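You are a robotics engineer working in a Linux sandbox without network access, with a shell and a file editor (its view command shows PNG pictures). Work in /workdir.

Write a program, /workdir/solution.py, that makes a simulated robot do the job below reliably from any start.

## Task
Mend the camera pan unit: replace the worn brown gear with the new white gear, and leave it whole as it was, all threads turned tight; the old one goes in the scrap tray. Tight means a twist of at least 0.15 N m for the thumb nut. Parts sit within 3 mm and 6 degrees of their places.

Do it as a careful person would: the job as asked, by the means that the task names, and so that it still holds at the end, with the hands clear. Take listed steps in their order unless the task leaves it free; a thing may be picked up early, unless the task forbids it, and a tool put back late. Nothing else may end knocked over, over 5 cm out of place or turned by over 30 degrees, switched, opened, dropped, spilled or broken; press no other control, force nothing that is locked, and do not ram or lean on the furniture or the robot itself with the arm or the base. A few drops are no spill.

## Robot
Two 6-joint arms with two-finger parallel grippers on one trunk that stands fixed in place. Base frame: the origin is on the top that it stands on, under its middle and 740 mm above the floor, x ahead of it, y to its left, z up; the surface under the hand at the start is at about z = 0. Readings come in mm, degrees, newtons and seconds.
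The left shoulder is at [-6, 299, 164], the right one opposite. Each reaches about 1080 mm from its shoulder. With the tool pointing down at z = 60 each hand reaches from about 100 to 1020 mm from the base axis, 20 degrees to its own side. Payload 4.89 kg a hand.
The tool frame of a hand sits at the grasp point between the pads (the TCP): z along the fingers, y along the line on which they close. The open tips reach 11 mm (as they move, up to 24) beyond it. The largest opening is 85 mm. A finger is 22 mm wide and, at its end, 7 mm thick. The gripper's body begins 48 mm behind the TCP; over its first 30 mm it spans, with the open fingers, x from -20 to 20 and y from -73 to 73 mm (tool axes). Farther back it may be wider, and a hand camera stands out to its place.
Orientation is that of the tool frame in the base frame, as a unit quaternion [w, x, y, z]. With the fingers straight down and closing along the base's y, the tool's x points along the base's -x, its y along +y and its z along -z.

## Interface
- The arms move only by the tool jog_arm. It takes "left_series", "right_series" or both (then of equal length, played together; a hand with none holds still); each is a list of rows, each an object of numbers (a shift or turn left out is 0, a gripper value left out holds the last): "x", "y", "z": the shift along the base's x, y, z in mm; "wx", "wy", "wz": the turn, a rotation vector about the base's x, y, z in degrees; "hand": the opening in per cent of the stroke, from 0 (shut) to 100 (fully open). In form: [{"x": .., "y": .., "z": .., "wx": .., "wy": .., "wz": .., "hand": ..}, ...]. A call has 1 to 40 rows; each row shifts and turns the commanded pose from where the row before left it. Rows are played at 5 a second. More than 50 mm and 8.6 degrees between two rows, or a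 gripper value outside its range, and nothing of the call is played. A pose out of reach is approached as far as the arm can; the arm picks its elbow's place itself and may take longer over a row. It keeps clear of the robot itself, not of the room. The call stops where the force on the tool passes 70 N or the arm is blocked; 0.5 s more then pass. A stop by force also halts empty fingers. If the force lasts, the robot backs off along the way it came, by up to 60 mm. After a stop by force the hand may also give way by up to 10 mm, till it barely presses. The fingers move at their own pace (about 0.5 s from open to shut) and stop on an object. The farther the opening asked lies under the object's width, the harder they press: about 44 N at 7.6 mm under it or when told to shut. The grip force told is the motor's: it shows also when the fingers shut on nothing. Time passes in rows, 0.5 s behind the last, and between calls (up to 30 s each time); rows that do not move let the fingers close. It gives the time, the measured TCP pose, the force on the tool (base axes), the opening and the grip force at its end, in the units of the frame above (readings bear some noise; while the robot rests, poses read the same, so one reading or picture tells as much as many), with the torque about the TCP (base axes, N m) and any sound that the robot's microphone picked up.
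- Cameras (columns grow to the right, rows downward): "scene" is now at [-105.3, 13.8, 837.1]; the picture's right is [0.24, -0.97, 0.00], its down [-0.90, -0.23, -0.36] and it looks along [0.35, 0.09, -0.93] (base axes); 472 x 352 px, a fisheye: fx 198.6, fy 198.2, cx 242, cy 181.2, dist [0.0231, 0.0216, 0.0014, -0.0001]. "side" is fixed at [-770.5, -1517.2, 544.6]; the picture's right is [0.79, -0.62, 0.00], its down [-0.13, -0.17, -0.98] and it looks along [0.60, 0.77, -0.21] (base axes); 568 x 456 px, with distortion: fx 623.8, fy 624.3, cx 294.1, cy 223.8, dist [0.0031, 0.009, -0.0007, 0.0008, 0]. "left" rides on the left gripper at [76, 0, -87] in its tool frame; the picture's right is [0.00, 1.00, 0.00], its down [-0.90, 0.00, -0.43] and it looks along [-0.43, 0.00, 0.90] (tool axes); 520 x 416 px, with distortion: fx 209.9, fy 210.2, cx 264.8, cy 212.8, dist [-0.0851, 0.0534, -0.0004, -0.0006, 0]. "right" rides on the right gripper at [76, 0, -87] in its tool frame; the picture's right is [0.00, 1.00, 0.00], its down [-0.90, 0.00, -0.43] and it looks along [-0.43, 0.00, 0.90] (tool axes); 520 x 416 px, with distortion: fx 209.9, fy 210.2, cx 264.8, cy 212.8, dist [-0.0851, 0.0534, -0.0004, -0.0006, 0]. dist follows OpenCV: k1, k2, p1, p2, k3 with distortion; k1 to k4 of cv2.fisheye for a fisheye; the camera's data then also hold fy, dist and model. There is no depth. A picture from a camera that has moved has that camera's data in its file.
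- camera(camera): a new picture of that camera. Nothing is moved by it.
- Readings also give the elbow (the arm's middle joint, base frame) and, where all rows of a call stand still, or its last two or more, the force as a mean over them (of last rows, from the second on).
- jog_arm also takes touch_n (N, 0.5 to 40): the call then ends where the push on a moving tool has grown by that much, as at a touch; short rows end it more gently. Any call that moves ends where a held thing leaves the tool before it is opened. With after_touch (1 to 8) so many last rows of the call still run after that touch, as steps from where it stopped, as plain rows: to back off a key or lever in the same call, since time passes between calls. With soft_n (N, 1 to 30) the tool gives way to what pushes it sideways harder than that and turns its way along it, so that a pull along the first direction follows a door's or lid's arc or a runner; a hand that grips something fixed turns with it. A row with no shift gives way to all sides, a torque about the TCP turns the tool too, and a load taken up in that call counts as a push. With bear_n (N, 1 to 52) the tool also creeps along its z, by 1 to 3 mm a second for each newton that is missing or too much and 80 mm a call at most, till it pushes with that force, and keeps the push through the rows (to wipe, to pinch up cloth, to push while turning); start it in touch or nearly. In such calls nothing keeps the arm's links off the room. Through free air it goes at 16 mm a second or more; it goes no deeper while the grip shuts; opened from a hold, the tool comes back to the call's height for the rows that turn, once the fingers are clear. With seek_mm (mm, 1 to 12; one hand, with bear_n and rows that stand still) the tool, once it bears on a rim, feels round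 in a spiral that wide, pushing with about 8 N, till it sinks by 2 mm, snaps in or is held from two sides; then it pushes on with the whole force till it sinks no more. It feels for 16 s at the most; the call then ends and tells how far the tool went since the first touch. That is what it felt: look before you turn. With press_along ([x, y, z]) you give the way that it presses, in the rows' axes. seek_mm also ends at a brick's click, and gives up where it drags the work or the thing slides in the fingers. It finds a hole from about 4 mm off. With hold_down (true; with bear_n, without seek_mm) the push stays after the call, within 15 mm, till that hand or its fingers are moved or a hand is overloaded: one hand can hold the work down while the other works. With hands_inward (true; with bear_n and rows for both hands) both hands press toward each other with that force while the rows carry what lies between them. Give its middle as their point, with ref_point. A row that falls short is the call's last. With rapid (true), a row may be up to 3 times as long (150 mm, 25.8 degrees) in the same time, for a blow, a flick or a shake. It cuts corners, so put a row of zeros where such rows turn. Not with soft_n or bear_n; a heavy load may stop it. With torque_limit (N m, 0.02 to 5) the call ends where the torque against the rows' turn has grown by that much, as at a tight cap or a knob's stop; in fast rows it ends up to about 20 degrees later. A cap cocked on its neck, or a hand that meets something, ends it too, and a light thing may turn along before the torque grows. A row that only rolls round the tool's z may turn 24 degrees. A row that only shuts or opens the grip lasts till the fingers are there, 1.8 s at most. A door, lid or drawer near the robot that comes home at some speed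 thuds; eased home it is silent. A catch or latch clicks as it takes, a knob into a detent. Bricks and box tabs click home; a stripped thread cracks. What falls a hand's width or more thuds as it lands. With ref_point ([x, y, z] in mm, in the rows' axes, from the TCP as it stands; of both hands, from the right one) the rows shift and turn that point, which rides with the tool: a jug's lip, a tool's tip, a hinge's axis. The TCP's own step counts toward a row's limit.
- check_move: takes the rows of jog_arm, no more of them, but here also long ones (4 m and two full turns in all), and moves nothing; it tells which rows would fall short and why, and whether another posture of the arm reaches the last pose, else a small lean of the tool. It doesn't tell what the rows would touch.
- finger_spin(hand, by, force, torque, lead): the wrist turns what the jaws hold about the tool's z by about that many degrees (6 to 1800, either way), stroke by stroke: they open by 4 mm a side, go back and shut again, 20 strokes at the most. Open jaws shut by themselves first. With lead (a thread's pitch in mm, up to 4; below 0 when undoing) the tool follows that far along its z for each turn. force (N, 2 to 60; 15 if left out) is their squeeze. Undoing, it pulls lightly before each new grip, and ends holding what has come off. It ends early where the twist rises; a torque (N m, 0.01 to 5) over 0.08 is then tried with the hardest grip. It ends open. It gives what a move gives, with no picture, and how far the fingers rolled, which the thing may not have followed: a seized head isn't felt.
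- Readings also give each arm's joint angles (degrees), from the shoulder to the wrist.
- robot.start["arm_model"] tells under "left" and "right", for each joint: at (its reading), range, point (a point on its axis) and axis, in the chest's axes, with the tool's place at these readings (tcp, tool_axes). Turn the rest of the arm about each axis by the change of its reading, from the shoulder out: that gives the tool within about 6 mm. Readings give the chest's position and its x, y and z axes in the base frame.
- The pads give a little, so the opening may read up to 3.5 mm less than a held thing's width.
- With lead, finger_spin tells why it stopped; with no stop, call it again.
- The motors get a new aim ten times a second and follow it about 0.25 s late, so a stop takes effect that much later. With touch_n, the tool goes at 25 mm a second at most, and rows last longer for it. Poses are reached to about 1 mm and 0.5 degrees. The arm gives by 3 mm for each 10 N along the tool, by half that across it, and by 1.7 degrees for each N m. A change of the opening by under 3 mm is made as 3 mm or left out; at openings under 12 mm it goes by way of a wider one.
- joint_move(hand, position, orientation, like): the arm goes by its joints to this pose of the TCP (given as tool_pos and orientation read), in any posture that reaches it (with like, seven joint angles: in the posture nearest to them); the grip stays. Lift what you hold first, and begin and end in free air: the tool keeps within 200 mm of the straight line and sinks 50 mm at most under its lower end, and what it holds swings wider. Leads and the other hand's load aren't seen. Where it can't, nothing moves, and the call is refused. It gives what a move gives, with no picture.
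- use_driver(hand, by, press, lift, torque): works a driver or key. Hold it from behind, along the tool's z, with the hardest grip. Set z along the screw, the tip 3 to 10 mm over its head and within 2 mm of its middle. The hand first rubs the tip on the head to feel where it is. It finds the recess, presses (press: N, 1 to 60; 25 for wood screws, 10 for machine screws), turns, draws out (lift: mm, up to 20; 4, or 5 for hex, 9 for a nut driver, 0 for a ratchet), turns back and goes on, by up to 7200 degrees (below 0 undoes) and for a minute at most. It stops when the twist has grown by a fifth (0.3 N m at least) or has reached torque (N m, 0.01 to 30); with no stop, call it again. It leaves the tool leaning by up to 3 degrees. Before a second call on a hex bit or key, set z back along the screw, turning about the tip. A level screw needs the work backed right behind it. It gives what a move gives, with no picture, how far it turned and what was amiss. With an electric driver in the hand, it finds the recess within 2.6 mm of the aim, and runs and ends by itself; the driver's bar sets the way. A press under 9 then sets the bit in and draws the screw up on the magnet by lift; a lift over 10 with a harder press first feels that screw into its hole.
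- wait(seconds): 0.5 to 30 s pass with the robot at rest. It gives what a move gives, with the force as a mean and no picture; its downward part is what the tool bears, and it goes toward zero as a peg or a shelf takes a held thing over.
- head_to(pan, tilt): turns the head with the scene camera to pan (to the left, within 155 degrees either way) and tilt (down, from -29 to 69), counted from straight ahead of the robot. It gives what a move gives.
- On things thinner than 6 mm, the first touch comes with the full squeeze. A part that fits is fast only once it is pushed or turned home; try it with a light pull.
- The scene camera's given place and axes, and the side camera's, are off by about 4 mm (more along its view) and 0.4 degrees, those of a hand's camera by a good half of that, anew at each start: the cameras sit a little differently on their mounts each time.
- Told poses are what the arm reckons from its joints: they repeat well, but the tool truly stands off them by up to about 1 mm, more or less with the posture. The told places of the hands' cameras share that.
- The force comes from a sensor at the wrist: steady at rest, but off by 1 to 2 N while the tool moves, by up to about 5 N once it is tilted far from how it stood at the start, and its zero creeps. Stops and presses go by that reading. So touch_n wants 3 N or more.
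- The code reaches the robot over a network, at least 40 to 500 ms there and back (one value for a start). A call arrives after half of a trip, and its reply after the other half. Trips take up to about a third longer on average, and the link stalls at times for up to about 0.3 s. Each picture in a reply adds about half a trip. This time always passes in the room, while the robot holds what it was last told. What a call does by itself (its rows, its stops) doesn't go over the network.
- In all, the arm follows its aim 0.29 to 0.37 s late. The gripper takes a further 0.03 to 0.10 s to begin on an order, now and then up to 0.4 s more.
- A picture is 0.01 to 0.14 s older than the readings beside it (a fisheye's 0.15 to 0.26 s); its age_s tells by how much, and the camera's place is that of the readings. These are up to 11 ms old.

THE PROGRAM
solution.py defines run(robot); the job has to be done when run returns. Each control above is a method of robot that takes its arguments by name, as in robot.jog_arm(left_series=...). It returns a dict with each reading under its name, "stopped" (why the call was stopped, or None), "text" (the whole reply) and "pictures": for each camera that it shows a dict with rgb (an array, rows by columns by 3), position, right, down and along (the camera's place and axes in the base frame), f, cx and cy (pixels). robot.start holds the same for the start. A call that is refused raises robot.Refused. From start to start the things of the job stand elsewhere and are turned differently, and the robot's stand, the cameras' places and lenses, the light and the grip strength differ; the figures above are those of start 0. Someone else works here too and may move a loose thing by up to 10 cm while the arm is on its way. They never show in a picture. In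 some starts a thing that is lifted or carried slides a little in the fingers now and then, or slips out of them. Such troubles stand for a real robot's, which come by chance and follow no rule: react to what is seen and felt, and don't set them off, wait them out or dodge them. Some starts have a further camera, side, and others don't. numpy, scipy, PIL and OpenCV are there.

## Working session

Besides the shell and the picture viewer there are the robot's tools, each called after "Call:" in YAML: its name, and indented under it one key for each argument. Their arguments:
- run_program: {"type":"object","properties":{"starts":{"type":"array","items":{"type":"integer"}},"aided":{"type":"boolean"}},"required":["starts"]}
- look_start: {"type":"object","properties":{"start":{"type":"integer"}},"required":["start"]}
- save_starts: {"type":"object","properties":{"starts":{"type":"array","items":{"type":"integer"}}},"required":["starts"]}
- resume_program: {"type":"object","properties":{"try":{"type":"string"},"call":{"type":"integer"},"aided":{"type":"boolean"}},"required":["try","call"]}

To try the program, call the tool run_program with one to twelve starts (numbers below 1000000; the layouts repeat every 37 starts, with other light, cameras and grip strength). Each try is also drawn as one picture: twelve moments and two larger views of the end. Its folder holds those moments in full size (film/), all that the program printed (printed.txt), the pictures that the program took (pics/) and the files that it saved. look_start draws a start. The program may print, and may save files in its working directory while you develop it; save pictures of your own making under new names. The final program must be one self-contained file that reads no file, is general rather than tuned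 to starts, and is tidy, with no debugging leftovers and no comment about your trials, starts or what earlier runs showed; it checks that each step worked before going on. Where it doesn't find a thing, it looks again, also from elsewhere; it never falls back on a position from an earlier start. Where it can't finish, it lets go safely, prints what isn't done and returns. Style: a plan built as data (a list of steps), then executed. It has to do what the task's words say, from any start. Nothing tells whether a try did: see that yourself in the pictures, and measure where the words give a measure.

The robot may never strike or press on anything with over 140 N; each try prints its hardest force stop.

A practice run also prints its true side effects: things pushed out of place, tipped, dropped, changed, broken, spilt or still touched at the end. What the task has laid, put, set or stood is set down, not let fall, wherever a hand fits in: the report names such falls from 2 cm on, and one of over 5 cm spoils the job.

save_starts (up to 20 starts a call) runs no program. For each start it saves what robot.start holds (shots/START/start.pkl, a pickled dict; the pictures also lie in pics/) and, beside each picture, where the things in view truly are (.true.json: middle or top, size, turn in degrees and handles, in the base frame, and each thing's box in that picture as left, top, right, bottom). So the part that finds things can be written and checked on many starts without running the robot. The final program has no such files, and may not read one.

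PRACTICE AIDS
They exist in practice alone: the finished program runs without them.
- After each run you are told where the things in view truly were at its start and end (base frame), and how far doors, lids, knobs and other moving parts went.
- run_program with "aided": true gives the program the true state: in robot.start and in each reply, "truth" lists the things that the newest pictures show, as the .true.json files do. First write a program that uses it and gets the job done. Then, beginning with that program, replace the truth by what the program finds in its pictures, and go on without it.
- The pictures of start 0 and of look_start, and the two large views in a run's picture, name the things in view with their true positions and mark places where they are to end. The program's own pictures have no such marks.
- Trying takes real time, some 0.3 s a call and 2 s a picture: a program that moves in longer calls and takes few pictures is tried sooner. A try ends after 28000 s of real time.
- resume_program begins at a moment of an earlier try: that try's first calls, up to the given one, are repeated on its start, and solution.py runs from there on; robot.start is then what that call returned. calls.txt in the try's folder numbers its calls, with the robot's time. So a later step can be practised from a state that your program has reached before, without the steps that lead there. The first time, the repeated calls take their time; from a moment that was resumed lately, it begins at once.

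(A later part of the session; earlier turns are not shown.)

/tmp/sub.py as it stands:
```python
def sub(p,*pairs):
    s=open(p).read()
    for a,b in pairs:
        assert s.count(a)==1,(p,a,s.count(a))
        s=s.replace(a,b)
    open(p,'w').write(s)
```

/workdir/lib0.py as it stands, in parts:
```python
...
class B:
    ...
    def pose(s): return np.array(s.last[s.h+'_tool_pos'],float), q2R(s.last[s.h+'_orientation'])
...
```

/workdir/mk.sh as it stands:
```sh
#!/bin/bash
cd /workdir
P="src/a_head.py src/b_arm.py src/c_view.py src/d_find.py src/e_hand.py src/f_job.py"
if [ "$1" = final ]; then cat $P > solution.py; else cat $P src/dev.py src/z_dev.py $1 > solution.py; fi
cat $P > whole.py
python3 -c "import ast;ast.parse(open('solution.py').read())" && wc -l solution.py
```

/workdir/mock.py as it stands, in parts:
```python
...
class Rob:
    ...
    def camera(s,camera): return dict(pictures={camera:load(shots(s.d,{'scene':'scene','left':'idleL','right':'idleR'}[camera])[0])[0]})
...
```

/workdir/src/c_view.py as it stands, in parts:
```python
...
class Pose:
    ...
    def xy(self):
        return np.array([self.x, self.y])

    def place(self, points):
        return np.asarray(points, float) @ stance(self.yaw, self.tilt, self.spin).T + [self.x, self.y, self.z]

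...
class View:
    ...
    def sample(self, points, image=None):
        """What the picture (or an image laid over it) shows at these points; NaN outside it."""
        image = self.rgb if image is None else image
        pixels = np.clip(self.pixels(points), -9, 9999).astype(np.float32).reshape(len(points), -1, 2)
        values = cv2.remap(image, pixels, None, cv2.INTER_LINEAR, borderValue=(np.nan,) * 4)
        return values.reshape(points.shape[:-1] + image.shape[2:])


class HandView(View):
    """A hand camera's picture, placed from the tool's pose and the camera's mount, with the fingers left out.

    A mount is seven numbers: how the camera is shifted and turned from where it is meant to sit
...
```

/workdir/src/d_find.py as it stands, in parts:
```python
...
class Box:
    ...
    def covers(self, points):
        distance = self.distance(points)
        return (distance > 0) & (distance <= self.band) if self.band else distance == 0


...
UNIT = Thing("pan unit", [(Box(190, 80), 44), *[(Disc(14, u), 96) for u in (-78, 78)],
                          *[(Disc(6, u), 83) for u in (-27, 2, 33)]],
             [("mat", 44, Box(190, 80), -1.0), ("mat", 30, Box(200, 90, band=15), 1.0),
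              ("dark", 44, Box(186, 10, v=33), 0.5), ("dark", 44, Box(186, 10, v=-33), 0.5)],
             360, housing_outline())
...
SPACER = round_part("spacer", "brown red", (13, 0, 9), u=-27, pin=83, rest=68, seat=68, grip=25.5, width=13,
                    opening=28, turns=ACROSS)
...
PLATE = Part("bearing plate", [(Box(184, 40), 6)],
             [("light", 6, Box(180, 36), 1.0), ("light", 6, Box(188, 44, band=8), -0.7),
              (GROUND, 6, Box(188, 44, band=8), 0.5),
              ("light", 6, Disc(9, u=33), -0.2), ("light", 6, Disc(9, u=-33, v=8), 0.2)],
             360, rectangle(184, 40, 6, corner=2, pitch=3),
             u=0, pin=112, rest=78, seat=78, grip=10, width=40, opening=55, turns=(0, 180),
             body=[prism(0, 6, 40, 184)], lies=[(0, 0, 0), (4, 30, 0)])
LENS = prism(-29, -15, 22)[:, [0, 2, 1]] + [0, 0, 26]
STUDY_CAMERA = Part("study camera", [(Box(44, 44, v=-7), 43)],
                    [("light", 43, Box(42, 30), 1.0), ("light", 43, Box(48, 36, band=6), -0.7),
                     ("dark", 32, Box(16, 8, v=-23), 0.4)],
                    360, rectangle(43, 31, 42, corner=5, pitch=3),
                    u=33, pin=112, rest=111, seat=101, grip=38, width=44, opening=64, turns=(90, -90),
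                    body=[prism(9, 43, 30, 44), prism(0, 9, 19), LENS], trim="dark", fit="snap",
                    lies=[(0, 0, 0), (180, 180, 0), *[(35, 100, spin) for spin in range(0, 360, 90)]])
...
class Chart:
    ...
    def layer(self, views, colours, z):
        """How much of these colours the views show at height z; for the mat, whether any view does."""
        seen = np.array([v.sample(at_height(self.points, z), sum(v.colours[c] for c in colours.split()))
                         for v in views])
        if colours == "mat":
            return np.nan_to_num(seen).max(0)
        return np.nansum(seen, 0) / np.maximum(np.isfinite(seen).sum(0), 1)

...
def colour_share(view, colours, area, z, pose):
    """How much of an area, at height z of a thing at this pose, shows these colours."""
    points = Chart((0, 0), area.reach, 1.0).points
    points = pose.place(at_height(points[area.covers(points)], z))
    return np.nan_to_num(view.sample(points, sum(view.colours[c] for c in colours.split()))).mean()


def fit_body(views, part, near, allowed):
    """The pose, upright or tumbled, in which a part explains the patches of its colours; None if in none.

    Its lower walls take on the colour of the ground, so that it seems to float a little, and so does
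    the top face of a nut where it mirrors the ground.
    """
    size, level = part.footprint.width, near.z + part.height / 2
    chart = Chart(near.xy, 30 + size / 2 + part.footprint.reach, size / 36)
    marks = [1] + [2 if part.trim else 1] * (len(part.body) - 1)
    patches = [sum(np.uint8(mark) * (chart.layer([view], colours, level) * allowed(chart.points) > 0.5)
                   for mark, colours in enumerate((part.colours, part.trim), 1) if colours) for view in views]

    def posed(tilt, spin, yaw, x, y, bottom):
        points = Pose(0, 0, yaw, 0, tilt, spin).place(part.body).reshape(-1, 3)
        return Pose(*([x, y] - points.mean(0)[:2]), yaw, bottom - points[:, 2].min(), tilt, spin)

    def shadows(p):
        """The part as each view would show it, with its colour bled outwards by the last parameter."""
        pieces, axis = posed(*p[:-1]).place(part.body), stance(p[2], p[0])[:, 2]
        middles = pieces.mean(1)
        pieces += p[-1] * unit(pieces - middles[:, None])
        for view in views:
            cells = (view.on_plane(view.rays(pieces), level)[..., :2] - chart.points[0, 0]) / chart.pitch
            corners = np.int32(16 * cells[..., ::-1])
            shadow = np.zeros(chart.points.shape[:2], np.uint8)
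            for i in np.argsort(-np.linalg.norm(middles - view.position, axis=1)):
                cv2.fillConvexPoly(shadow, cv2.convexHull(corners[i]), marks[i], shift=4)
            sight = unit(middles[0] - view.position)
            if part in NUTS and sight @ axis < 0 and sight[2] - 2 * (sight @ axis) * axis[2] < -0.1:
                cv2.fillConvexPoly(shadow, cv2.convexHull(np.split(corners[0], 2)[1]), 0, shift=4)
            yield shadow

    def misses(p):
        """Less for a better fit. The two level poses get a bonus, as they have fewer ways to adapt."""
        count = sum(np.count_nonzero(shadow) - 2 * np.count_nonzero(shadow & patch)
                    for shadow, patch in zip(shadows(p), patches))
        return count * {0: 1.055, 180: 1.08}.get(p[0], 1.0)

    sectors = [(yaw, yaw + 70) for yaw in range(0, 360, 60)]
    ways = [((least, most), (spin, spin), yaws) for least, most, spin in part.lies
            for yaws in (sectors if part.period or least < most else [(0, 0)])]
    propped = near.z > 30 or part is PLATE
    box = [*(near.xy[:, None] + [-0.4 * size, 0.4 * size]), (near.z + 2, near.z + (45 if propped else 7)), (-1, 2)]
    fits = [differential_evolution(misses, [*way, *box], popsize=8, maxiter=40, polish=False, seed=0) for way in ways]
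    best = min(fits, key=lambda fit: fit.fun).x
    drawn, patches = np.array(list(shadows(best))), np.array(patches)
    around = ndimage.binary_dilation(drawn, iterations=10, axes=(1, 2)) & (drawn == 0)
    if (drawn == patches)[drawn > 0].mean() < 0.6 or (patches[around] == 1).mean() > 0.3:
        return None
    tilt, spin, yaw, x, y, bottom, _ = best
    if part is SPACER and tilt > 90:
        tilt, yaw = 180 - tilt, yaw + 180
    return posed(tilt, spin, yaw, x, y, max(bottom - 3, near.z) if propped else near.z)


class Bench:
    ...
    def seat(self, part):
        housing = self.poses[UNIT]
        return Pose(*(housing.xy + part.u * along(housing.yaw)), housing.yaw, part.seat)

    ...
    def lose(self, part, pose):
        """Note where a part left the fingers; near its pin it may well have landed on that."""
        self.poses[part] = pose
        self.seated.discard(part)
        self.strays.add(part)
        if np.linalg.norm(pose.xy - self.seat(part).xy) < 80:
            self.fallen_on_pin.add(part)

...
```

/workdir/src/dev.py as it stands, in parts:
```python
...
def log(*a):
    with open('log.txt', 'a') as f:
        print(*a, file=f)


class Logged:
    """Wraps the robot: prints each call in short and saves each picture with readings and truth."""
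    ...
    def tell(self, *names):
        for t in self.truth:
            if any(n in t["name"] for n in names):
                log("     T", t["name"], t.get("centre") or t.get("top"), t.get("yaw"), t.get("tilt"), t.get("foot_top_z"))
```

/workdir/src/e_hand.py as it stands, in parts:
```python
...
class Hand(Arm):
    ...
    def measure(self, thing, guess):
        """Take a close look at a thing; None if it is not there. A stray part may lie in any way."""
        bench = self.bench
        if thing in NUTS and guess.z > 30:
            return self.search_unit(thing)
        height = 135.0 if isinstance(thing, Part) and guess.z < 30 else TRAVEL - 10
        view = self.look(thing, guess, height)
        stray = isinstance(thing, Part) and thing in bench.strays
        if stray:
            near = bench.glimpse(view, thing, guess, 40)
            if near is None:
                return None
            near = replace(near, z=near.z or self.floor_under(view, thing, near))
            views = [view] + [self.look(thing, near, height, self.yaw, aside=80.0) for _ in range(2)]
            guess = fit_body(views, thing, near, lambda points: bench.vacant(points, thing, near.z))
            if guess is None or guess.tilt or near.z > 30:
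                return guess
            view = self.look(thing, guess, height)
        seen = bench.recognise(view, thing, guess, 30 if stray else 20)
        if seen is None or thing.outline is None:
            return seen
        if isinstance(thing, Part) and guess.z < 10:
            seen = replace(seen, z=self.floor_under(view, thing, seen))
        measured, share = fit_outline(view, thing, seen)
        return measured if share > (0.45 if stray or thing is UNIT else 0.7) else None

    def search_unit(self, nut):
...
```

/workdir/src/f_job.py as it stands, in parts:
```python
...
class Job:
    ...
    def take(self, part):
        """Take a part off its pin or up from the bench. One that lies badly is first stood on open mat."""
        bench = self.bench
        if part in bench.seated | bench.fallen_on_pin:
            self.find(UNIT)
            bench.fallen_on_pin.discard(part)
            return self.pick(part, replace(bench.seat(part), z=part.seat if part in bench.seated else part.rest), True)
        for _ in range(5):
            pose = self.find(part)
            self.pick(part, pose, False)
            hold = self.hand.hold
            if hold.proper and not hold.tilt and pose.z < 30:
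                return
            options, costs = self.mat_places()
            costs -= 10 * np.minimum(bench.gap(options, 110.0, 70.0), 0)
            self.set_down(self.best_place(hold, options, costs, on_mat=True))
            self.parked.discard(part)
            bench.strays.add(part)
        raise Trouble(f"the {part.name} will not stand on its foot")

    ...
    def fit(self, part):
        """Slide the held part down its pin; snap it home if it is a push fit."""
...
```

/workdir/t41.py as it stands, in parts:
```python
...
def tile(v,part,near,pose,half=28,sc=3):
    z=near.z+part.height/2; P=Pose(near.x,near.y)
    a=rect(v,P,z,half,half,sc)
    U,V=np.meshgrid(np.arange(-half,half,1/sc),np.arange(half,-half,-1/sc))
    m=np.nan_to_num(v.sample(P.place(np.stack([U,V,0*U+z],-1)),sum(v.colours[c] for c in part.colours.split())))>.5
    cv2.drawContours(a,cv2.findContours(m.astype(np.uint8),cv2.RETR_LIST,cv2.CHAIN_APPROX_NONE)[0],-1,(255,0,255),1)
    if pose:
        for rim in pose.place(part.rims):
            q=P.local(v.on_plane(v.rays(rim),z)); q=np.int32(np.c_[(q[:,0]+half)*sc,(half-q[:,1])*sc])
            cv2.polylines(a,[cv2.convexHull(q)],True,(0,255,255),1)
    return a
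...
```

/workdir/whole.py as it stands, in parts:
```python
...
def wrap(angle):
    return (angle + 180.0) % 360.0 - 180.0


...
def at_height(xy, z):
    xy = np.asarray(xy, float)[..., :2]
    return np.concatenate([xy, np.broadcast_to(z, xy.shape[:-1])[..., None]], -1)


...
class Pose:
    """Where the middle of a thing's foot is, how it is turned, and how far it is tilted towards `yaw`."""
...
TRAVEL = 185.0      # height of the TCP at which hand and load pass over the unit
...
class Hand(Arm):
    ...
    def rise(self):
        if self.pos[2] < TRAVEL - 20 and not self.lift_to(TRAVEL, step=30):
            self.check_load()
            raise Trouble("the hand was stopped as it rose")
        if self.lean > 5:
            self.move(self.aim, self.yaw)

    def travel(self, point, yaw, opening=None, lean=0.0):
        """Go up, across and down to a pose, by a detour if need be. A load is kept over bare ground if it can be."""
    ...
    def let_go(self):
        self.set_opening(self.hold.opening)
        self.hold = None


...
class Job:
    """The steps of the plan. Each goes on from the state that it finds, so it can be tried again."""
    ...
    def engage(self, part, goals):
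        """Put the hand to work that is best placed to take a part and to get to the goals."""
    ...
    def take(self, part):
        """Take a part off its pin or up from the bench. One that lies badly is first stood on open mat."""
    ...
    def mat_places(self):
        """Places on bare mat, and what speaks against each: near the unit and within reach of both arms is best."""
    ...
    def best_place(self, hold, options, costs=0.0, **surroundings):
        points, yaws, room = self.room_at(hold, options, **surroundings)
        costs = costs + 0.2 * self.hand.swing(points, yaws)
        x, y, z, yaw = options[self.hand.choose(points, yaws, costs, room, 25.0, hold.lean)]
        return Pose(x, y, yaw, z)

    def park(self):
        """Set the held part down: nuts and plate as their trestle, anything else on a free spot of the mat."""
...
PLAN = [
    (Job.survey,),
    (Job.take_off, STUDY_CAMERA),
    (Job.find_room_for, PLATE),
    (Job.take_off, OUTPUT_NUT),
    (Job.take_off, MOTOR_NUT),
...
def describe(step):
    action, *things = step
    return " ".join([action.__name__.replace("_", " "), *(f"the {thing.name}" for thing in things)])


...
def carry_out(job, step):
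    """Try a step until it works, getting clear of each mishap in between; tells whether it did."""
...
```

View /workdir/v/a.png

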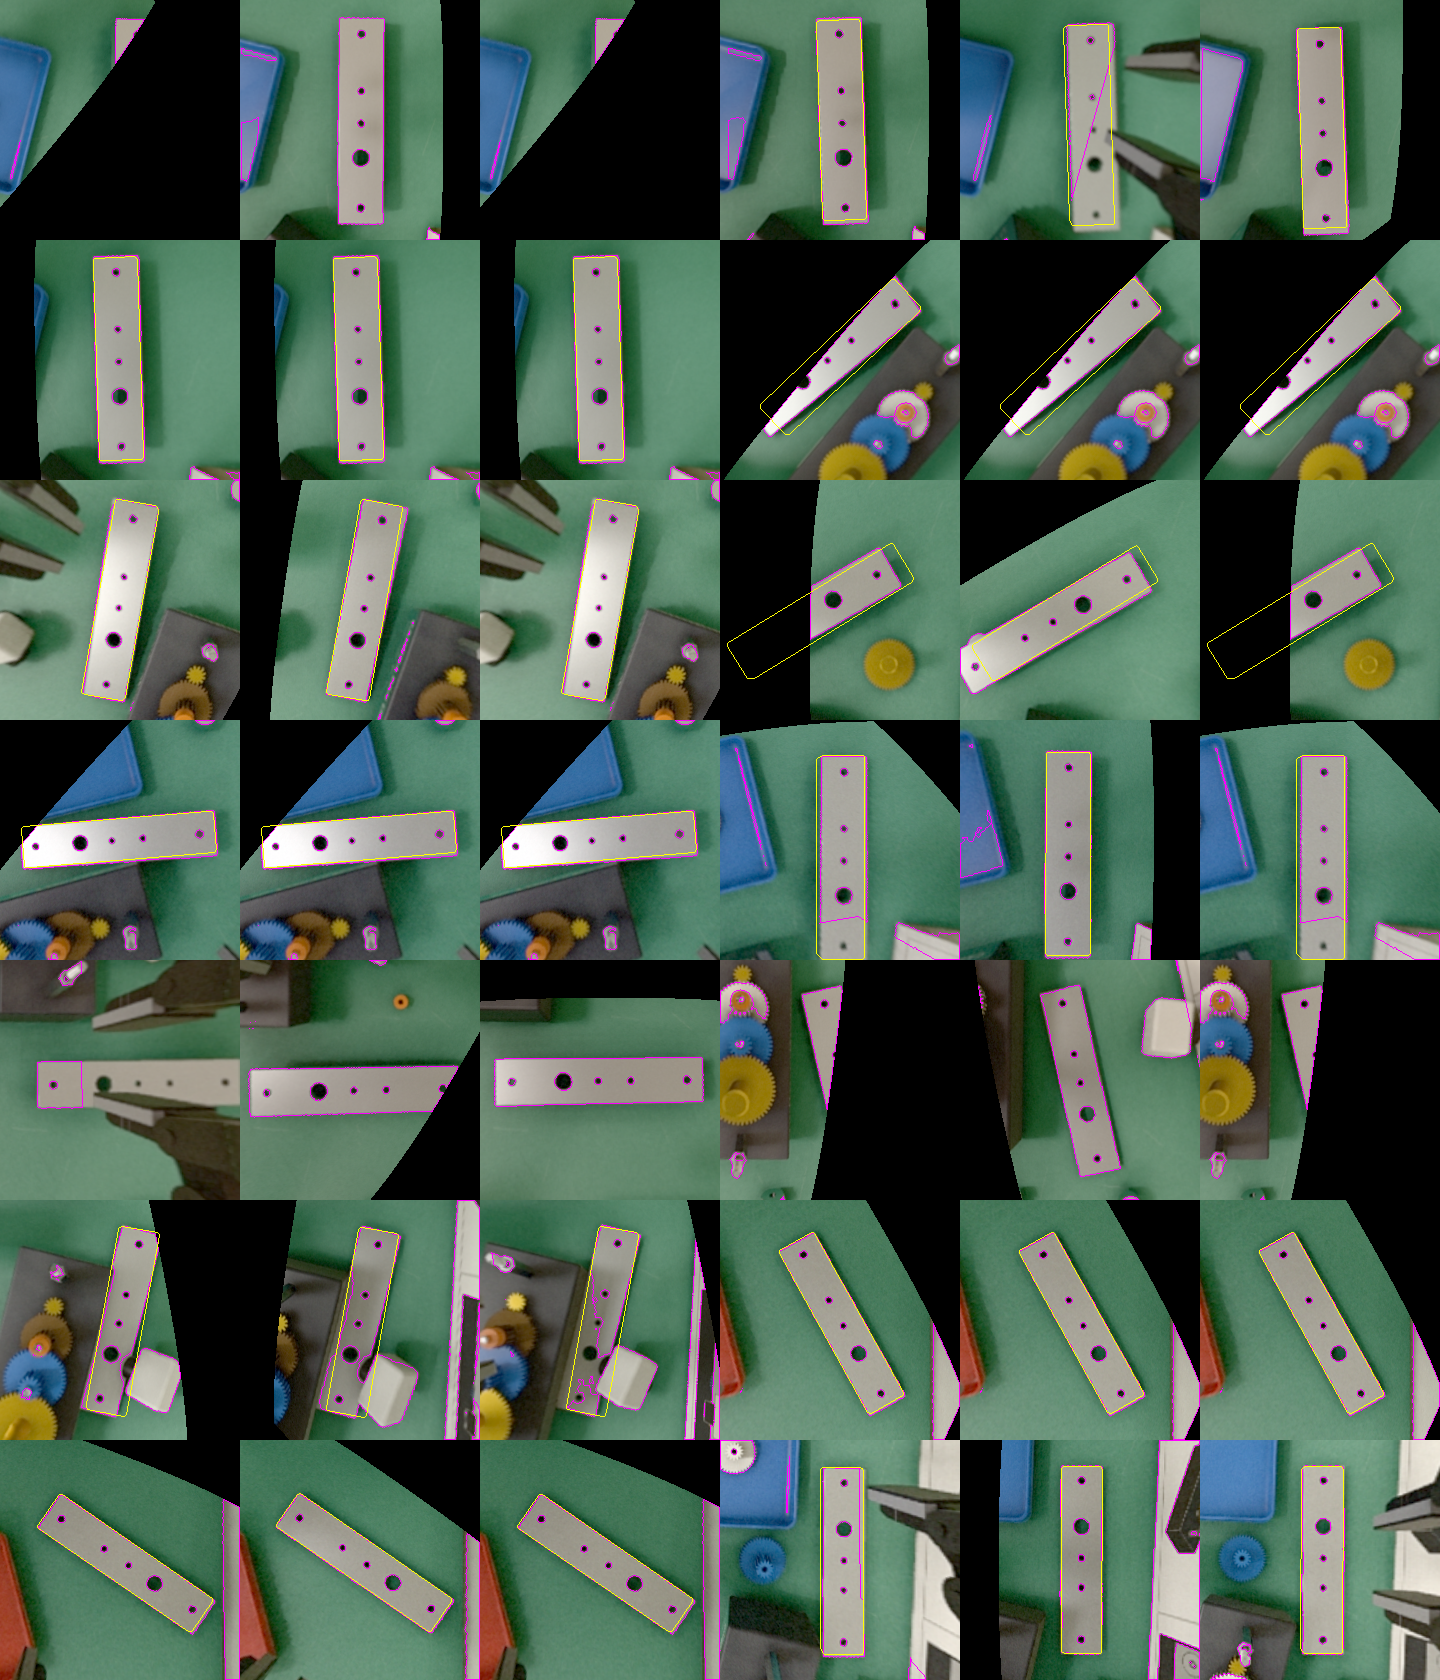

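```bash
cd /workdir && cp -r src old/src_042b && python3 - <<'E'
from sub import sub
sub('src/c_view.py',("""        return values.reshape(points.shape[:-1] + image.shape[2:])
""","""        return values.reshape(points.shape[:-1] + image.shape[2:])

    def shows(self, colours, points):
        \"\"\"How far the picture has one of these colours at each point; NaN where it does not show the point.\"\"\"
        return self.sample(points, sum(self.colours[colour] for colour in colours.split()))
"""))
sub('src/d_find.py',
("""        seen = np.array([v.sample(at_height(self.points, z), sum(v.colours[c] for c in colours.split()))
                         for v in views])
""","""        seen = np.array([view.shows(colours, at_height(self.points, z)) for view in views])
"""),
("""    points = pose.place(at_height(points[area.covers(points)], z))
    return np.nan_to_num(view.sample(points, sum(view.colours[c] for c in colours.split()))).mean()
""","""    return np.nan_to_num(view.shows(colours, pose.place(at_height(points[area.covers(points)], z)))).mean()
"""),
("""    marks = [1] + [2 if part.trim else 1] * (len(part.body) - 1)
    patches = [sum(np.uint8(mark) * (chart.layer([view], colours, level) * allowed(chart.points) > 0.5)
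                   for mark, colours in enumerate((part.colours, part.trim), 1) if colours) for view in views]
""","""    main, trim = (np.array([view.shows(colours, at_height(chart.points, level)) for view in views])
                  * allowed(chart.points) for colours in (part.colours, part.trim or part.colours))
    likely = np.uint8((main > 0.5) + 2 * (trim > 0.5))      # one bit for the main piece, one for the others
    possible = likely | np.uint8(3 * ((trim > 0.5) | np.isnan(trim)))
"""),
("cv2.convexHull(corners[i]), marks[i], shift=4)","cv2.convexHull(corners[i]), 2 if i else 1, shift=4)"),
("""        count = sum(np.count_nonzero(shadow) - 2 * np.count_nonzero(shadow & patch)
                    for shadow, patch in zip(shadows(p), patches))
""","""        drawn = np.array(list(shadows(p)))
        count = np.count_nonzero(drawn) - np.count_nonzero(drawn & likely) - np.count_nonzero(drawn & possible)
"""),
("""    sectors = [(yaw, yaw + 70) for yaw in range(0, 360, 60)]
    ways = [((least, most), (spin, spin), yaws) for least, most, spin in part.lies
            for yaws in (sectors if part.period or least < most else [(0, 0)])]
    propped = near.z > 30 or part is PLATE
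    box = [*(near.xy[:, None] + [-0.4 * size, 0.4 * size]), (near.z + 2, near.z + (45 if propped else 7)), (-1, 2)]
    fits = [differential_evolution(misses, [*way, *box], popsize=8, maxiter=40, polish=False, seed=0) for way in ways]
    best = min(fits, key=lambda fit: fit.fun).x
    drawn, patches = np.array(list(shadows(best))), np.array(patches)
    around = ndimage.binary_dilation(drawn, iterations=10, axes=(1, 2)) & (drawn == 0)
    if (drawn == patches)[drawn > 0].mean() < 0.6 or (patches[around] == 1).mean() > 0.3:
        return None
    tilt, spin, yaw, x, y, bottom, _ = best
    if part is SPACER and tilt > 90:
        tilt, yaw = 180 - tilt, yaw + 180
    return posed(tilt, spin, yaw, x, y, max(bottom - 3, near.z) if propped else near.z)
""","""    def propped(tilt):
        return near.z > 30 or part is PLATE and tilt > 0

    sectors = [(yaw, yaw + 70) for yaw in range(0, 360, 60)]
    ways = [[(least, most), (spin, spin), yaws, *(near.xy[:, None] + [-0.4 * size, 0.4 * size]),
             (near.z + 2, near.z + (45 if propped(least) else 7)), (-1, 2)]
            for least, most, spin in part.lies for yaws in (sectors if part.period or least < most else [(0, 0)])]
    fits = [differential_evolution(misses, way, popsize=8, maxiter=40, polish=False, seed=0) for way in ways]
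    best = min(fits, key=lambda fit: fit.fun).x
    drawn = np.array(list(shadows(best)))
    around = ndimage.binary_dilation(drawn, iterations=10, axes=(1, 2)) & (drawn == 0)
    if np.count_nonzero(drawn & likely) < 0.6 * np.count_nonzero(drawn) or (main[around] > 0.5).mean() > 0.3:
        return None
    tilt, spin, yaw, x, y, bottom, _ = best
    if part is SPACER and tilt > 90:
        tilt, yaw = 180 - tilt, yaw + 180
    return posed(tilt, spin, yaw, x, y, max(bottom - 3, near.z) if propped(tilt) else near.z)
"""),
("lies=[(0, 0, 0), (4, 30, 0)]","lies=[(0, 0, 0), (1, 30, 0)]"),
('trim="dark", fit','trim="dark blue", fit'))
sub('src/e_hand.py',
("""        return measured if share > (0.45 if stray or thing is UNIT else 0.7) else None
""","""        if stray and thing is PLATE and share < 0.7:
            return replace(guess, tilt=1.0)
        return measured if share > (0.45 if stray or thing is UNIT else 0.7) else None
"""))
sub('src/f_job.py',
("""            self.parked.discard(part)
            bench.strays.add(part)
        raise""","""            self.parked.discard(part)
        raise"""))
E
./mk.sh; sed -i 's/part.rims/part.body/' t41.py; (python3 t56.py study t runs/042_start{10,17,6,8,2} > v/o1.txt; cp v/a.png v/b.png) ; python3 t56.py bearing t runs/042_start{6,8,21,15,2} | cut -c1-200; cat v/o1.txt
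```

```text
1659 solution.py
042_start6 2 T (320.0, 240.0, 21.0) -90.0 0 (18.0, 24.0) | near None -> None None 0s
042_start6 3 T (316.0, 239.0, 21.0) -88.0 0 (18.0, 24.0) | near (314 239 z0 yaw 90 tilt 0 spin 0) -> (316 239 z18 yaw -88 tilt 1 spin 0) [316.00 239.00  21.00] 5s
042_start6 1 T (314.0, 239.0, 21.0) -88.0 0 (18.0, 24.0) | near (316 239 z0 yaw 90 tilt 0 spin 0) -> (314 241 z15 yaw 92 tilt 2 spin 0) [314.00 241.00  18.00] 3s
042_start6 1 T (167.0, 130.0, 14.0) -142.0 8 (0.0, 29.0) | near (175 133 z0 yaw 45 tilt 0 spin 0) -> (169 135 z0 yaw 40 tilt 0 spin 0) [169.00 135.00   3.00] 3s
042_start8 2 T (194.0, -60.0, 15.0) -102.0 7 (0.0, 29.0) | near (189 -53 z0 yaw 80 tilt 0 spin 0) -> (193 -57 z13 yaw -102 tilt 5 spin 0) [193.00 -57.00  16.00] 3s
042_start8 2 T (263.0, 20.0, 21.0) 30.0 0 (18.0, 24.0) | near (291 43 z0 yaw 35 tilt 0 spin 0) -> (275 27 z28 yaw 31 tilt 18 spin 0) [275.00  28.00  31.00] 4s
042_start21 1 T (237.0, 156.0, 13.0) -175.0 6 (0.0, 26.0) | near (242 156 z0 yaw 5 tilt 0 spin 0) -> (241 156 z0 yaw 5 tilt 0 spin 0) [241.00 156.00   3.00] 2s
042_start21 2 T (320.0, 221.0, 21.0) -90.0 0 (18.0, 24.0) | near (332 234 z0 yaw 90 tilt 0 spin 0) -> (320 221 z19 yaw 90 tilt 2 spin 0) [320.00 221.00  22.00] 4s
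042_start15 3 T (280.0, -119.0, 23.0) -179.0 2 (17.0, 28.0) | near None -> None None 0s
042_start15 2 T (289.0, -2.0, 3.0) -77.0 180 (0.0, 6.0) | near None -> None None 0s
042_start2 3 T (215.0, -80.0, 3.0) -104.0 180 (0.0, 6.0) | near (217 -80 z0 yaw 75 tilt 0 spin 0) -> (220 -80 z0 yaw 80 tilt 0 spin 0) [220.00 -80.00   3.00] 5s
042_start2 1 T (455.0, -423.0, 3.0) -61.0 180 (0.0, 6.0) | near (453 -420 z0 yaw 120 tilt 0 spin 0) -> (454 -422 z0 yaw 119 tilt 0 spin 0) [ 454.00 -422.00    3.00] 3s
042_start2 2 T (446.0, -382.0, 3.0) -35.0 180 (0.0, 6.0) | near (441 -379 z0 yaw 145 tilt 0 spin 0) -> (446 -382 z0 yaw 146 tilt 0 spin 0) [ 446.00 -382.00    3.00] 4s
042_start2 3 T (240.0, 19.0, 3.0) 90.0 180 (0.0, 6.0) | near (238 19 z0 yaw 90 tilt 0 spin 0) -> (240 20 z0 yaw 90 tilt 0 spin 0) [240.00  20.00   3.00] 5s
042_start10 3 T (168.0, -40.0, 22.0) -40.0 90 (0.0, 44.0) | near (165 -32 z0 yaw 0 tilt 0 spin 0) -> None None 13s
042_start17 3 T (232.0, -129.0, 22.0) 40.0 90 (0.0, 44.0) | near (225 -132 z0 yaw 0 tilt 0 spin 0) -> None None 17s
042_start6 2 T (270.0, -131.0, 22.0) 139.0 90 (0.0, 44.0) | near (256 -126 z0 yaw 0 tilt 0 spin 0) -> (266 -135 z43 yaw 136 tilt 180 spin 0) [ 271.00 -130.00   17.00] 11s
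042_start6 1 T (279.0, -138.0, 22.0) 141.0 90 (0.0, 44.0) | near (268 -137 z0 yaw 0 tilt 0 spin 0) -> (275 -143 z43 yaw 142 tilt 180 spin 0) [ 279.00 -137.00   17.00] 10s
042_start6 3 T (257.0, -56.0, 22.0) -149.0 90 (0.0, 44.0) | near None -> None None 0s
042_start8 3 T (89.0, -91.0, 19.0) 14.0 45 (-16.0, 53.0) | near None -> None None 0s
042_start2 3 T (243.0, -130.0, 19.0) -115.0 45 (-16.0, 53.0) | near (251 -129 z0 yaw 0 tilt 0 spin 0) -> None None 10s
042_start2 3 T (244.0, -128.0, 19.0) -116.0 45 (-16.0, 53.0) | near None -> None None 0s
```

```bash
cd /workdir && cat src/x_tumble.py; cat lg.sh dr.sh; sed -n 1,200p mock.py
```

```text
# deliberate tumbles, to exercise the recovery
def tumble(job, part):
    rng = job.rng
    job.engage(part, [])
    hand = job.hand
    job.take(part)
    hold = hand.hold
    lean = rng.uniform(55, 68)
    fake = replace(hold, tilt=lean)
    options, costs = job.mat_places()
    place = job.best_place(fake, options, costs + rng.uniform(0, 100, len(costs)), on_mat=True)
    hand.travel(at_height(place.xy, rng.uniform(55, 110)), place.yaw + hold.turn, lean=lean)
    more = rng.uniform(5, 18)
    hand.play([np.r_[0, 0, 0, more / 4 * along(place.yaw + hold.turn + 90), 0]] * 4)
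    hand.let_go()
    job.robot.wait(seconds=2)
    log("  DROP", part.name, hand.pos, "lean", lean + more)
    job.robot.camera(camera="scene")
    job.robot.tell(part.name.replace("new ", "").split(" at ")[0])
    job.bench.lose(part, Pose(*hand.pos[:2]))
    job.parked.discard(part)
    hand.rise()


def seed(job):
    job.rng = np.random.default_rng(int(job.robot.start["pictures"]["left"]["rgb"].sum()) % 100000)


def again(job, part):
    job.engage(part, [])
    job.take(part)
    job.park()
    job.robot.camera(camera="scene")
    log("  RESULT")
    job.robot.tell(part.name.replace("new ", "").split(" at ")[0])


def run(robot):
    job = Job(Logged(robot))
    seed(job)
    plan = PLAN[:2] + [(tumble, OUTPUT_NUT), (again, OUTPUT_NUT), (tumble, NEW_GEAR), (again, NEW_GEAR), (Job.withdraw,)]
    for step in plan:
        if not carry_out(job, step):
            print("FAILED", describe(step))
            break
#!/bin/bash
# compact log view: lg.sh dir from-pattern nlines
grep -v "^  #[0-9]* picture" $1/log.txt | awk -v p="$2" 'index($0,p){f=1} f' | sed -e 's/stopped in row \([0-9]*\) ([a-z]* hand): /S\1 /; s/ M\[[^]]*\]//; s/jog_ //; s/hardest press of base[^|]*| stops so far: [0-9]*//; s/the commanded pose.*//' | cut -c1-${4:-190} | head -${3:-100}
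#!/bin/bash
# drops and what became of them
for d in "$@"; do echo "--- $d"; python3 - $d <<'P'
import sys,re
L=open(sys.argv[1]+'/log.txt').read().split('\n'); last=None; show=0
for i,l in enumerate(L):
    if 'DROP' in l:
        ts=[x for x in L[i+1:i+9] if x.startswith('     T')]; ts=list(dict.fromkeys(ts))
        print(l[:100],'|',' '.join(re.sub(r'\s+T [a-z ]*','',t) for t in ts)); show=1
    elif '!!' in l and 'slipped' not in l and l[-40:]!=last: print('    ',l[:150]); last=l[-40:]
    elif 'body' in l[:12]: print('    ',re.sub(r'body .* near','near',l.split(' unit')[0]).strip()[:120])
    elif 'z 84.0) score' in l: print('    ',l.strip())
P
done
"""Planning test without the simulator: perfect arm, surveyed bench, no contact."""
import sys,whole
from ov import *
from multiprocessing import Pool
import io,contextlib
class Refused(Exception): pass
class Rob:
    Refused=Refused
    def __init__(s,d):
        s.d=d; s.P={}
        L=load(shots(d,'scene')[0])[1]
        s.start=dict(L,arm_model={"left": {"point": [[60, 420]]}, "right": {"point": [[60, -420]]}})
        for h in('left','right'):
            q=L[h+'_orientation']; s.P[h]=[np.array(L[h+'_tool_pos'],float),Rotation.from_quat([*q[1:],q[0]]),85.]
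        s.trace=[]; s.floor=-99; s.t=0
    def reply(s,stopped=None):
        o=dict(stopped=stopped,text='snap')
        for h,(p,R,w) in s.P.items():
            q=R.as_quat(); o.update({h+'_tool_pos':p.tolist(),h+'_orientation':[q[3],*q[:3]],h+'_wrist_force':[0,0,0],h+'_grip_width':w})
        return o
    def jog_arm(s,**k):
        h='left' if 'left_series' in k else 'right'; P=s.P[h]
        for r in k[h+'_series']:
            P[0]=P[0]+[r['x'],r['y'],r['z']]; P[1]=Rotation.from_rotvec([r['wx'],r['wy'],r['wz']],degrees=True)*P[1]
            if 'hand' in r: P[2]=r['hand']*.85
            s.t+=.2; s.watch(h,P)
        s.t+=.8
        return s.reply()
    def check_move(s,**k): return dict(text='')
    def head_to(s,**k): pass
    def finger_spin(s,**k): return s.reply('come off torque asked for')
    def camera(s,camera): return dict(pictures={camera:load(shots(s.d,{'scene':'scene','left':'idleL','right':'idleR'}[camera])[0])[0]})
def one(a):
    st,blind=a
    r=Rob(SURVEY[st]); K=known(SURVEY[st]); notes=[]; job=Job(r); r.job=job; worst={}
    def watch(h,P):
        hand=job.hands[h=='right']
        if job.hand is not hand or P[0][2]>470: return
        M=P[1].as_matrix(); yaw=np.degrees(np.arctan2(-M[1,0],-M[0,0]))
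        if not hand.spans(P[0]): worst['span']=worst.get('span',0)+1
        ign=[t for t in job.bench.seated]+[UNIT]+[t for t in job.bench.poses if isinstance(t,Part)] if P[0][2]<170 else []
        g=job.bench.room(hand.discs(P[0][None],np.array([yaw]),P[2],hand.hold if P[0][2]>170 else None),ign)[0]
        if g<worst.get('room',(99,))[0]: worst['room']=(round(g,1),P[0].round().tolist(),r.step)
    r.watch=watch
    def find(self,thing):
        pose=self.bench.poses[thing]
        self.look(thing,pose,TRAVEL-10 if thing is UNIT or thing.outline is None else 135.)
        return pose
    def grip(self,hold): r.P[self.side][2]=self.width=hold.width; self.hold=hold
    def feel(self,z,step=2): self.lift_to(z+6); return True
    Hand.find=find; Hand.grip=grip; Hand.feel_down=feel; Hand.feel_top=lambda s,p:s.rise() or True; Hand.plate_shift=lambda s:0.
    Hand.picture=lambda s:None
    u=K['pan unit housing']; U=Pose(*u['centre'][:2],u['yaw'])
    Bench.recognise=lambda s,v,t,p,r:U
    whole.fit_outline=lambda v,t,p,x=0:(p,1); whole.fit_mount=lambda vs,t,p:(notes.append('cal%d'%len(vs)),(np.zeros(7),p))[1]; whole.colour_share=lambda *a:1
    use=Job.use; seq=[]
    out=io.StringIO()
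    with contextlib.redirect_stdout(out):
        for step in PLAN:
            r.step=describe(step)
            for _ in range(ATTEMPTS):
                if attempt(job,*step): break
                any(attempt(job,Job.recover) for _ in range(3))
            else: print('FAILED',r.step); break
            if step[0] is Job.survey and blind: job.hands[blind=='r'].sighted=False
            if step==(Job.take_off,PLATE): notes.append('plate z%d d%d'%(job.bench.poses[PLATE].z,np.linalg.norm(job.bench.poses[PLATE].xy-U.xy)))
            seq.append(job.hand.side[0] if job.hand else '-')
    return '%2d %s %4.0fs %s %s\n%s'%(st,''.join(seq),r.t,' '.join(notes),worst,''.join('      '+l+'\n' for l in out.getvalue().splitlines()[:8]))
if __name__=='__main__':
    blind=sys.argv[1] if len(sys.argv)>1 and sys.argv[1] in 'lr' else ''
    S=[int(x) for x in sys.argv[1:] if x.isdigit()] or range(37)
    with Pool(2,maxtasksperchild=1) as p:
        for o in p.imap(one,[(s,blind) for s in S]): print(o.replace('np.float64',''),end='',flush=True)
```

```bash
cd /workdir && cat > src/x_tumble2.py <<'E'

# deliberate tumbles of the study camera and drops of the plate, to exercise the recovery
def report(job, part, tag):
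    job.robot.wait(seconds=2)
    log("  " + tag, part.name, job.hand.pos)
    job.robot.camera(camera="scene")
    job.robot.tell(part.name)


def tumble(job, part):
    rng = job.rng
    job.engage(part, [])
    hand = job.hand
    job.take(part)
    hold = hand.hold
    lean = rng.uniform(45, 68)
    fake = replace(hold, tilt=lean)
    options, costs = job.mat_places()
    place = job.best_place(fake, options, costs + rng.uniform(0, 100, len(costs)), on_mat=True)
    hand.travel(at_height(place.xy, rng.uniform(55, 90)), place.yaw + hold.turn, lean=lean)
    hand.let_go()
    report(job, part, "DROP")
    job.bench.lose(part, Pose(*hand.pos[:2]))
    job.parked.discard(part)
    hand.rise()


def drop(job, part):
    rng = job.rng
    job.engage(part, [job.bench.seat(part)])
    hand = job.hand
    job.take(part)
    hold = hand.hold
    a, b = hand.pos[:2].copy(), job.bench.poses[UNIT].xy
    t = rng.uniform(0.2, 1.0)
    y0, y1 = hand.yaw, job.bench.poses[UNIT].yaw + hold.turn
    hand.travel(at_height(a + t * (b - a), TRAVEL), y0 + t * wrap(y1 - y0))
    hand.let_go()
    report(job, part, "DROP")
    job.bench.lose(part, Pose(*hand.pos[:2], hand.yaw - hold.turn))
    job.parked.discard(part)


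def again(job, part):
    job.engage(part, [])
    job.take(part)
    job.park()
    report(job, part, "RESULT")


def run(robot):
    job = Job(Logged(robot))
    seed = int(robot.start["pictures"]["left"]["rgb"].sum()) % 100000
    job.rng = np.random.default_rng(seed)
    if MODE == "camera":
        plan = PLAN[:2] + [(tumble, STUDY_CAMERA), (again, STUDY_CAMERA)] * 2
    else:
        plan = PLAN[:6] + [(drop, PLATE), (again, PLATE)] * 3
    for step in plan + [(Job.withdraw,)]:
        if not carry_out(job, step):
            print("FAILED", describe(step))
            break


MODE = "camera"
ATTEMPTS = 3
E
./mk.sh src/x_tumble2.py
```

```text
1725 solution.py
```

Call:
run_program:
  starts: [1,3,5,7,9,12]
  aided: true

```text
start 1: the program ran to its end; ended at 480 s after 264 calls; force stops 0; side effects: none; picture: runs/043_start1/film.png
truly, at the start (base frame, mm): pan unit housing middle [261.0, 128.0, 48.0], turned -129.0 degrees; white gear middle [200.0, 379.0, 15.0], turned -87.0 degrees; blue gear middle [260.0, 127.0, 65.0], turned -129.0 degrees; brass output gear middle [241.0, 102.0, 87.0], turned -129.0 degrees; bearing plate middle [261.0, 128.0, 81.0], turned -129.0 degrees; thumb nut middle [310.0, 189.0, 92.0], turned -129.0 degrees; thumb nut middle [213.0, 67.0, 92.0], turned -129.0 degrees; study camera middle [236.0, 106.0, 123.0], turned -129.0 degrees; worn brown gear middle [278.0, 149.0, 57.0], turned -129.0 degrees; pan scrap top [203.0, -135.0, 4.0], turned -6.0 degrees; pan unit leaflet middle [513.0, -24.0, 133.0], turned -95.0 degrees; scrap tray middle [203.0, -135.0, 9.0], turned -6.0 degrees
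truly, at the end (base frame, mm): pan unit housing middle [261.0, 128.0, 48.0], turned -129.0 degrees; white gear middle [200.0, 379.0, 15.0], turned -87.0 degrees; blue gear middle [260.0, 127.0, 65.0], turned -129.0 degrees; brass output gear middle [241.0, 102.0, 87.0], turned -127.0 degrees; bearing plate middle [261.0, 128.0, 81.0], turned -129.0 degrees; thumb nut middle [310.0, 189.0, 92.0], turned -129.0 degrees; thumb nut middle [213.0, 67.0, 92.0], turned -129.0 degrees; study camera middle [295.0, 3.0, 22.0], turned -120.0 degrees; worn brown gear middle [278.0, 149.0, 57.0], turned -129.0 degrees; pan scrap top [203.0, -135.0, 4.0], turned -6.0 degrees
again the study camera: the right hand has no room or reach
again the study camera: the fingers did not close on the study camera

start 3: the program ran to its end; ended at 665 s after 317 calls; force stops 0; side effects: none; picture: runs/043_start3/film.png
truly, at the start (base frame, mm): pan unit housing middle [192.0, -149.0, 48.0], turned -34.0 degrees; white gear middle [174.0, 156.0, 15.0], turned -105.0 degrees; blue gear middle [194.0, -150.0, 65.0], turned -34.0 degrees; brass output gear middle [219.0, -167.0, 87.0], turned -34.0 degrees; bearing plate middle [192.0, -149.0, 81.0], turned -34.0 degrees; thumb nut middle [128.0, -105.0, 92.0], turned -34.0 degrees; thumb nut middle [256.0, -193.0, 92.0], turned -34.0 degrees; study camera middle [216.0, -172.0, 123.0], turned -34.0 degrees; worn brown gear middle [170.0, -133.0, 57.0], turned -34.0 degrees; pan scrap top [227.0, -394.0, 4.0], turned -121.0 degrees; pan unit leaflet middle [487.0, -35.0, 133.0], turned -84.0 degrees
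truly, at the end (base frame, mm): pan unit housing middle [192.0, -149.0, 48.0], turned -34.0 degrees; white gear middle [174.0, 156.0, 15.0], turned -105.0 degrees; blue gear middle [194.0, -150.0, 65.0], turned -34.0 degrees; brass output gear middle [219.0, -167.0, 87.0], turned -34.0 degrees; bearing plate middle [192.0, -149.0, 81.0], turned -34.0 degrees; thumb nut middle [128.0, -105.0, 92.0], turned -34.0 degrees; thumb nut middle [256.0, -193.0, 92.0], turned -34.0 degrees; study camera middle [265.0, -75.0, 22.0], turned 150.0 degrees; worn brown gear middle [170.0, -133.0, 57.0], turned -34.0 degrees; pan scrap top [227.0, -394.0, 4.0], turned -121.0 degrees

start 5: the program ran to its end; ended at 920 s after 416 calls; force stops 0; side effects: none; picture: runs/043_start5/film.png
truly, at the start (base frame, mm): pan unit housing middle [176.0, -38.0, 48.0], turned -24.0 degrees; white gear middle [116.0, 250.0, 15.0], turned -93.0 degrees; blue gear middle [178.0, -38.0, 65.0], turned -24.0 degrees; brass output gear middle [206.0, -51.0, 87.0], turned -24.0 degrees; bearing plate middle [176.0, -38.0, 81.0], turned -24.0 degrees; thumb nut middle [105.0, -5.0, 92.0], turned -24.0 degrees; study camera middle [204.0, -57.0, 123.0], turned -24.0 degrees; worn brown gear middle [151.0, -26.0, 57.0], turned -24.0 degrees; pan scrap top [253.0, -361.0, 4.0], turned -87.0 degrees; pan unit leaflet middle [496.0, -48.0, 133.0], turned -90.0 degrees
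truly, at the end (base frame, mm): pan unit housing middle [176.0, -38.0, 48.0], turned -24.0 degrees; white gear middle [116.0, 250.0, 15.0], turned -93.0 degrees; blue gear middle [178.0, -38.0, 65.0], turned -24.0 degrees; brass output gear middle [206.0, -51.0, 87.0], turned -24.0 degrees; bearing plate middle [176.0, -38.0, 81.0], turned -24.0 degrees; thumb nut middle [105.0, -5.0, 92.0], turned -24.0 degrees; thumb nut middle [247.0, -70.0, 92.0], turned -24.0 degrees; study camera middle [243.0, 44.0, 22.0], turned 150.0 degrees; worn brown gear middle [151.0, -26.0, 57.0], turned -24.0 degrees; pan scrap top [253.0, -361.0, 4.0], turned -87.0 degrees
again the study camera: the study camera will not stand on its foot

start 7: the program ran to its end; ended at 587 s after 321 calls; force stops 0; side effects: none; picture: runs/043_start7/film.png
truly, at the start (base frame, mm): pan unit housing middle [206.0, 24.0, 48.0], turned -27.0 degrees; white gear middle [107.0, 270.0, 15.0], turned -88.0 degrees; blue gear middle [208.0, 23.0, 65.0], turned -27.0 degrees; brass output gear middle [235.0, 9.0, 87.0], turned -27.0 degrees; bearing plate middle [206.0, 24.0, 81.0], turned -27.0 degrees; thumb nut middle [137.0, 60.0, 92.0], turned -27.0 degrees; thumb nut middle [275.0, -12.0, 92.0], turned -27.0 degrees; study camera middle [233.0, 4.0, 123.0], turned -27.0 degrees; worn brown gear middle [182.0, 36.0, 57.0], turned -27.0 degrees; pan scrap top [196.0, -388.0, 4.0], turned -100.0 degrees; pan unit leaflet middle [457.0, 14.0, 133.0], turned -94.0 degrees
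truly, at the end (base frame, mm): pan unit housing middle [206.0, 24.0, 48.0], turned -27.0 degrees; white gear middle [107.0, 270.0, 15.0], turned -88.0 degrees; blue gear middle [208.0, 23.0, 65.0], turned -27.0 degrees; brass output gear middle [235.0, 8.0, 87.0], turned -27.0 degrees; bearing plate middle [206.0, 24.0, 81.0], turned -27.0 degrees; thumb nut middle [137.0, 60.0, 92.0], turned -27.0 degrees; thumb nut middle [275.0, -12.0, 92.0], turned -27.0 degrees; study camera middle [246.0, 144.0, 22.0], turned -60.0 degrees; worn brown gear middle [182.0, 36.0, 57.0], turned -27.0 degrees; pan scrap top [196.0, -388.0, 4.0], turned -100.0 degrees

start 9: the program ran to its end; ended at 271 s after 159 calls; force stops 0; side effects: none; picture: runs/043_start9/film.png
truly, at the start (base frame, mm): pan unit housing middle [168.0, 31.0, 48.0], turned -112.0 degrees; white gear middle [248.0, 320.0, 15.0], turned -65.0 degrees; blue gear middle [167.0, 29.0, 65.0], turned -112.0 degrees; brass output gear middle [156.0, 0.0, 87.0], turned -112.0 degrees; bearing plate middle [168.0, 31.0, 81.0], turned -112.0 degrees; thumb nut middle [197.0, 103.0, 92.0], turned -112.0 degrees; thumb nut middle [139.0, -42.0, 92.0], turned -112.0 degrees; study camera middle [150.0, 2.0, 123.0], turned -112.0 degrees; worn brown gear middle [178.0, 56.0, 57.0], turned -112.0 degrees; pan scrap top [163.0, -269.0, 4.0], turned -73.0 degrees; pan unit leaflet middle [500.0, -108.0, 133.0], turned -84.0 degrees
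truly, at the end (base frame, mm): pan unit housing middle [168.0, 31.0, 48.0], turned -112.0 degrees; white gear middle [248.0, 320.0, 15.0], turned -65.0 degrees; blue gear middle [167.0, 29.0, 65.0], turned -112.0 degrees; brass output gear middle [156.0, 0.0, 87.0], turned -112.0 degrees; bearing plate middle [168.0, 31.0, 81.0], turned -112.0 degrees; thumb nut middle [197.0, 103.0, 92.0], turned -112.0 degrees; thumb nut middle [139.0, -42.0, 92.0], turned -112.0 degrees; study camera middle [225.0, -20.0, 22.0], turned 23.0 degrees; worn brown gear middle [178.0, 56.0, 57.0], turned -112.0 degrees; pan scrap top [163.0, -269.0, 4.0], turned -73.0 degrees; plate rest middle [45.0, -190.0, 9.0], turned -90.0 degrees; spares tray middle [248.0, 320.0, 9.0], turned -65.0 degrees; scrap tray middle [163.0, -269.0, 9.0], turned -73.0 degrees; pan unit leaflet middle [500.0, -108.0, 133.0], turned -84.0 degrees
again the study camera: the right hand has no room or reach
again the study camera: the left hand has no room or reach
again the study camera: the right hand has no room or reach
FAILED again the study camera

start 12: the program ran to its end; ended at 842 s after 351 calls; force stops 0; side effects: none; picture: runs/043_start12/film.png
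truly, at the start (base frame, mm): pan unit housing middle [211.0, -89.0, 48.0], turned -113.0 degrees; white gear middle [305.0, 303.0, 15.0], turned -61.0 degrees; blue gear middle [210.0, -91.0, 65.0], turned -113.0 degrees; brass output gear middle [198.0, -119.0, 87.0], turned -113.0 degrees; bearing plate middle [211.0, -89.0, 81.0], turned -113.0 degrees; thumb nut middle [242.0, -17.0, 92.0], turned -113.0 degrees; thumb nut middle [180.0, -161.0, 92.0], turned -113.0 degrees; study camera middle [192.0, -117.0, 123.0], turned -113.0 degrees; worn brown gear middle [221.0, -64.0, 57.0], turned -113.0 degrees; pan scrap top [217.0, -365.0, 4.0], turned -129.0 degrees; pan unit leaflet middle [513.0, 44.0, 133.0], turned -91.0 degrees; scrap tray middle [217.0, -365.0, 9.0], turned -129.0 degrees
truly, at the end (base frame, mm): pan unit housing middle [211.0, -89.0, 48.0], turned -113.0 degrees; white gear middle [305.0, 303.0, 15.0], turned -61.0 degrees; blue gear middle [210.0, -91.0, 65.0], turned -113.0 degrees; brass output gear middle [198.0, -119.0, 87.0], turned -113.0 degrees; bearing plate middle [211.0, -89.0, 81.0], turned -113.0 degrees; thumb nut middle [241.0, -17.0, 92.0], turned -113.0 degrees; thumb nut middle [180.0, -161.0, 92.0], turned -113.0 degrees; study camera middle [285.0, -183.0, 22.0], turned 60.0 degrees; worn brown gear middle [221.0, -64.0, 57.0], turned -113.0 degrees; pan scrap top [217.0, -365.0, 4.0], turned -129.0 degrees
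```

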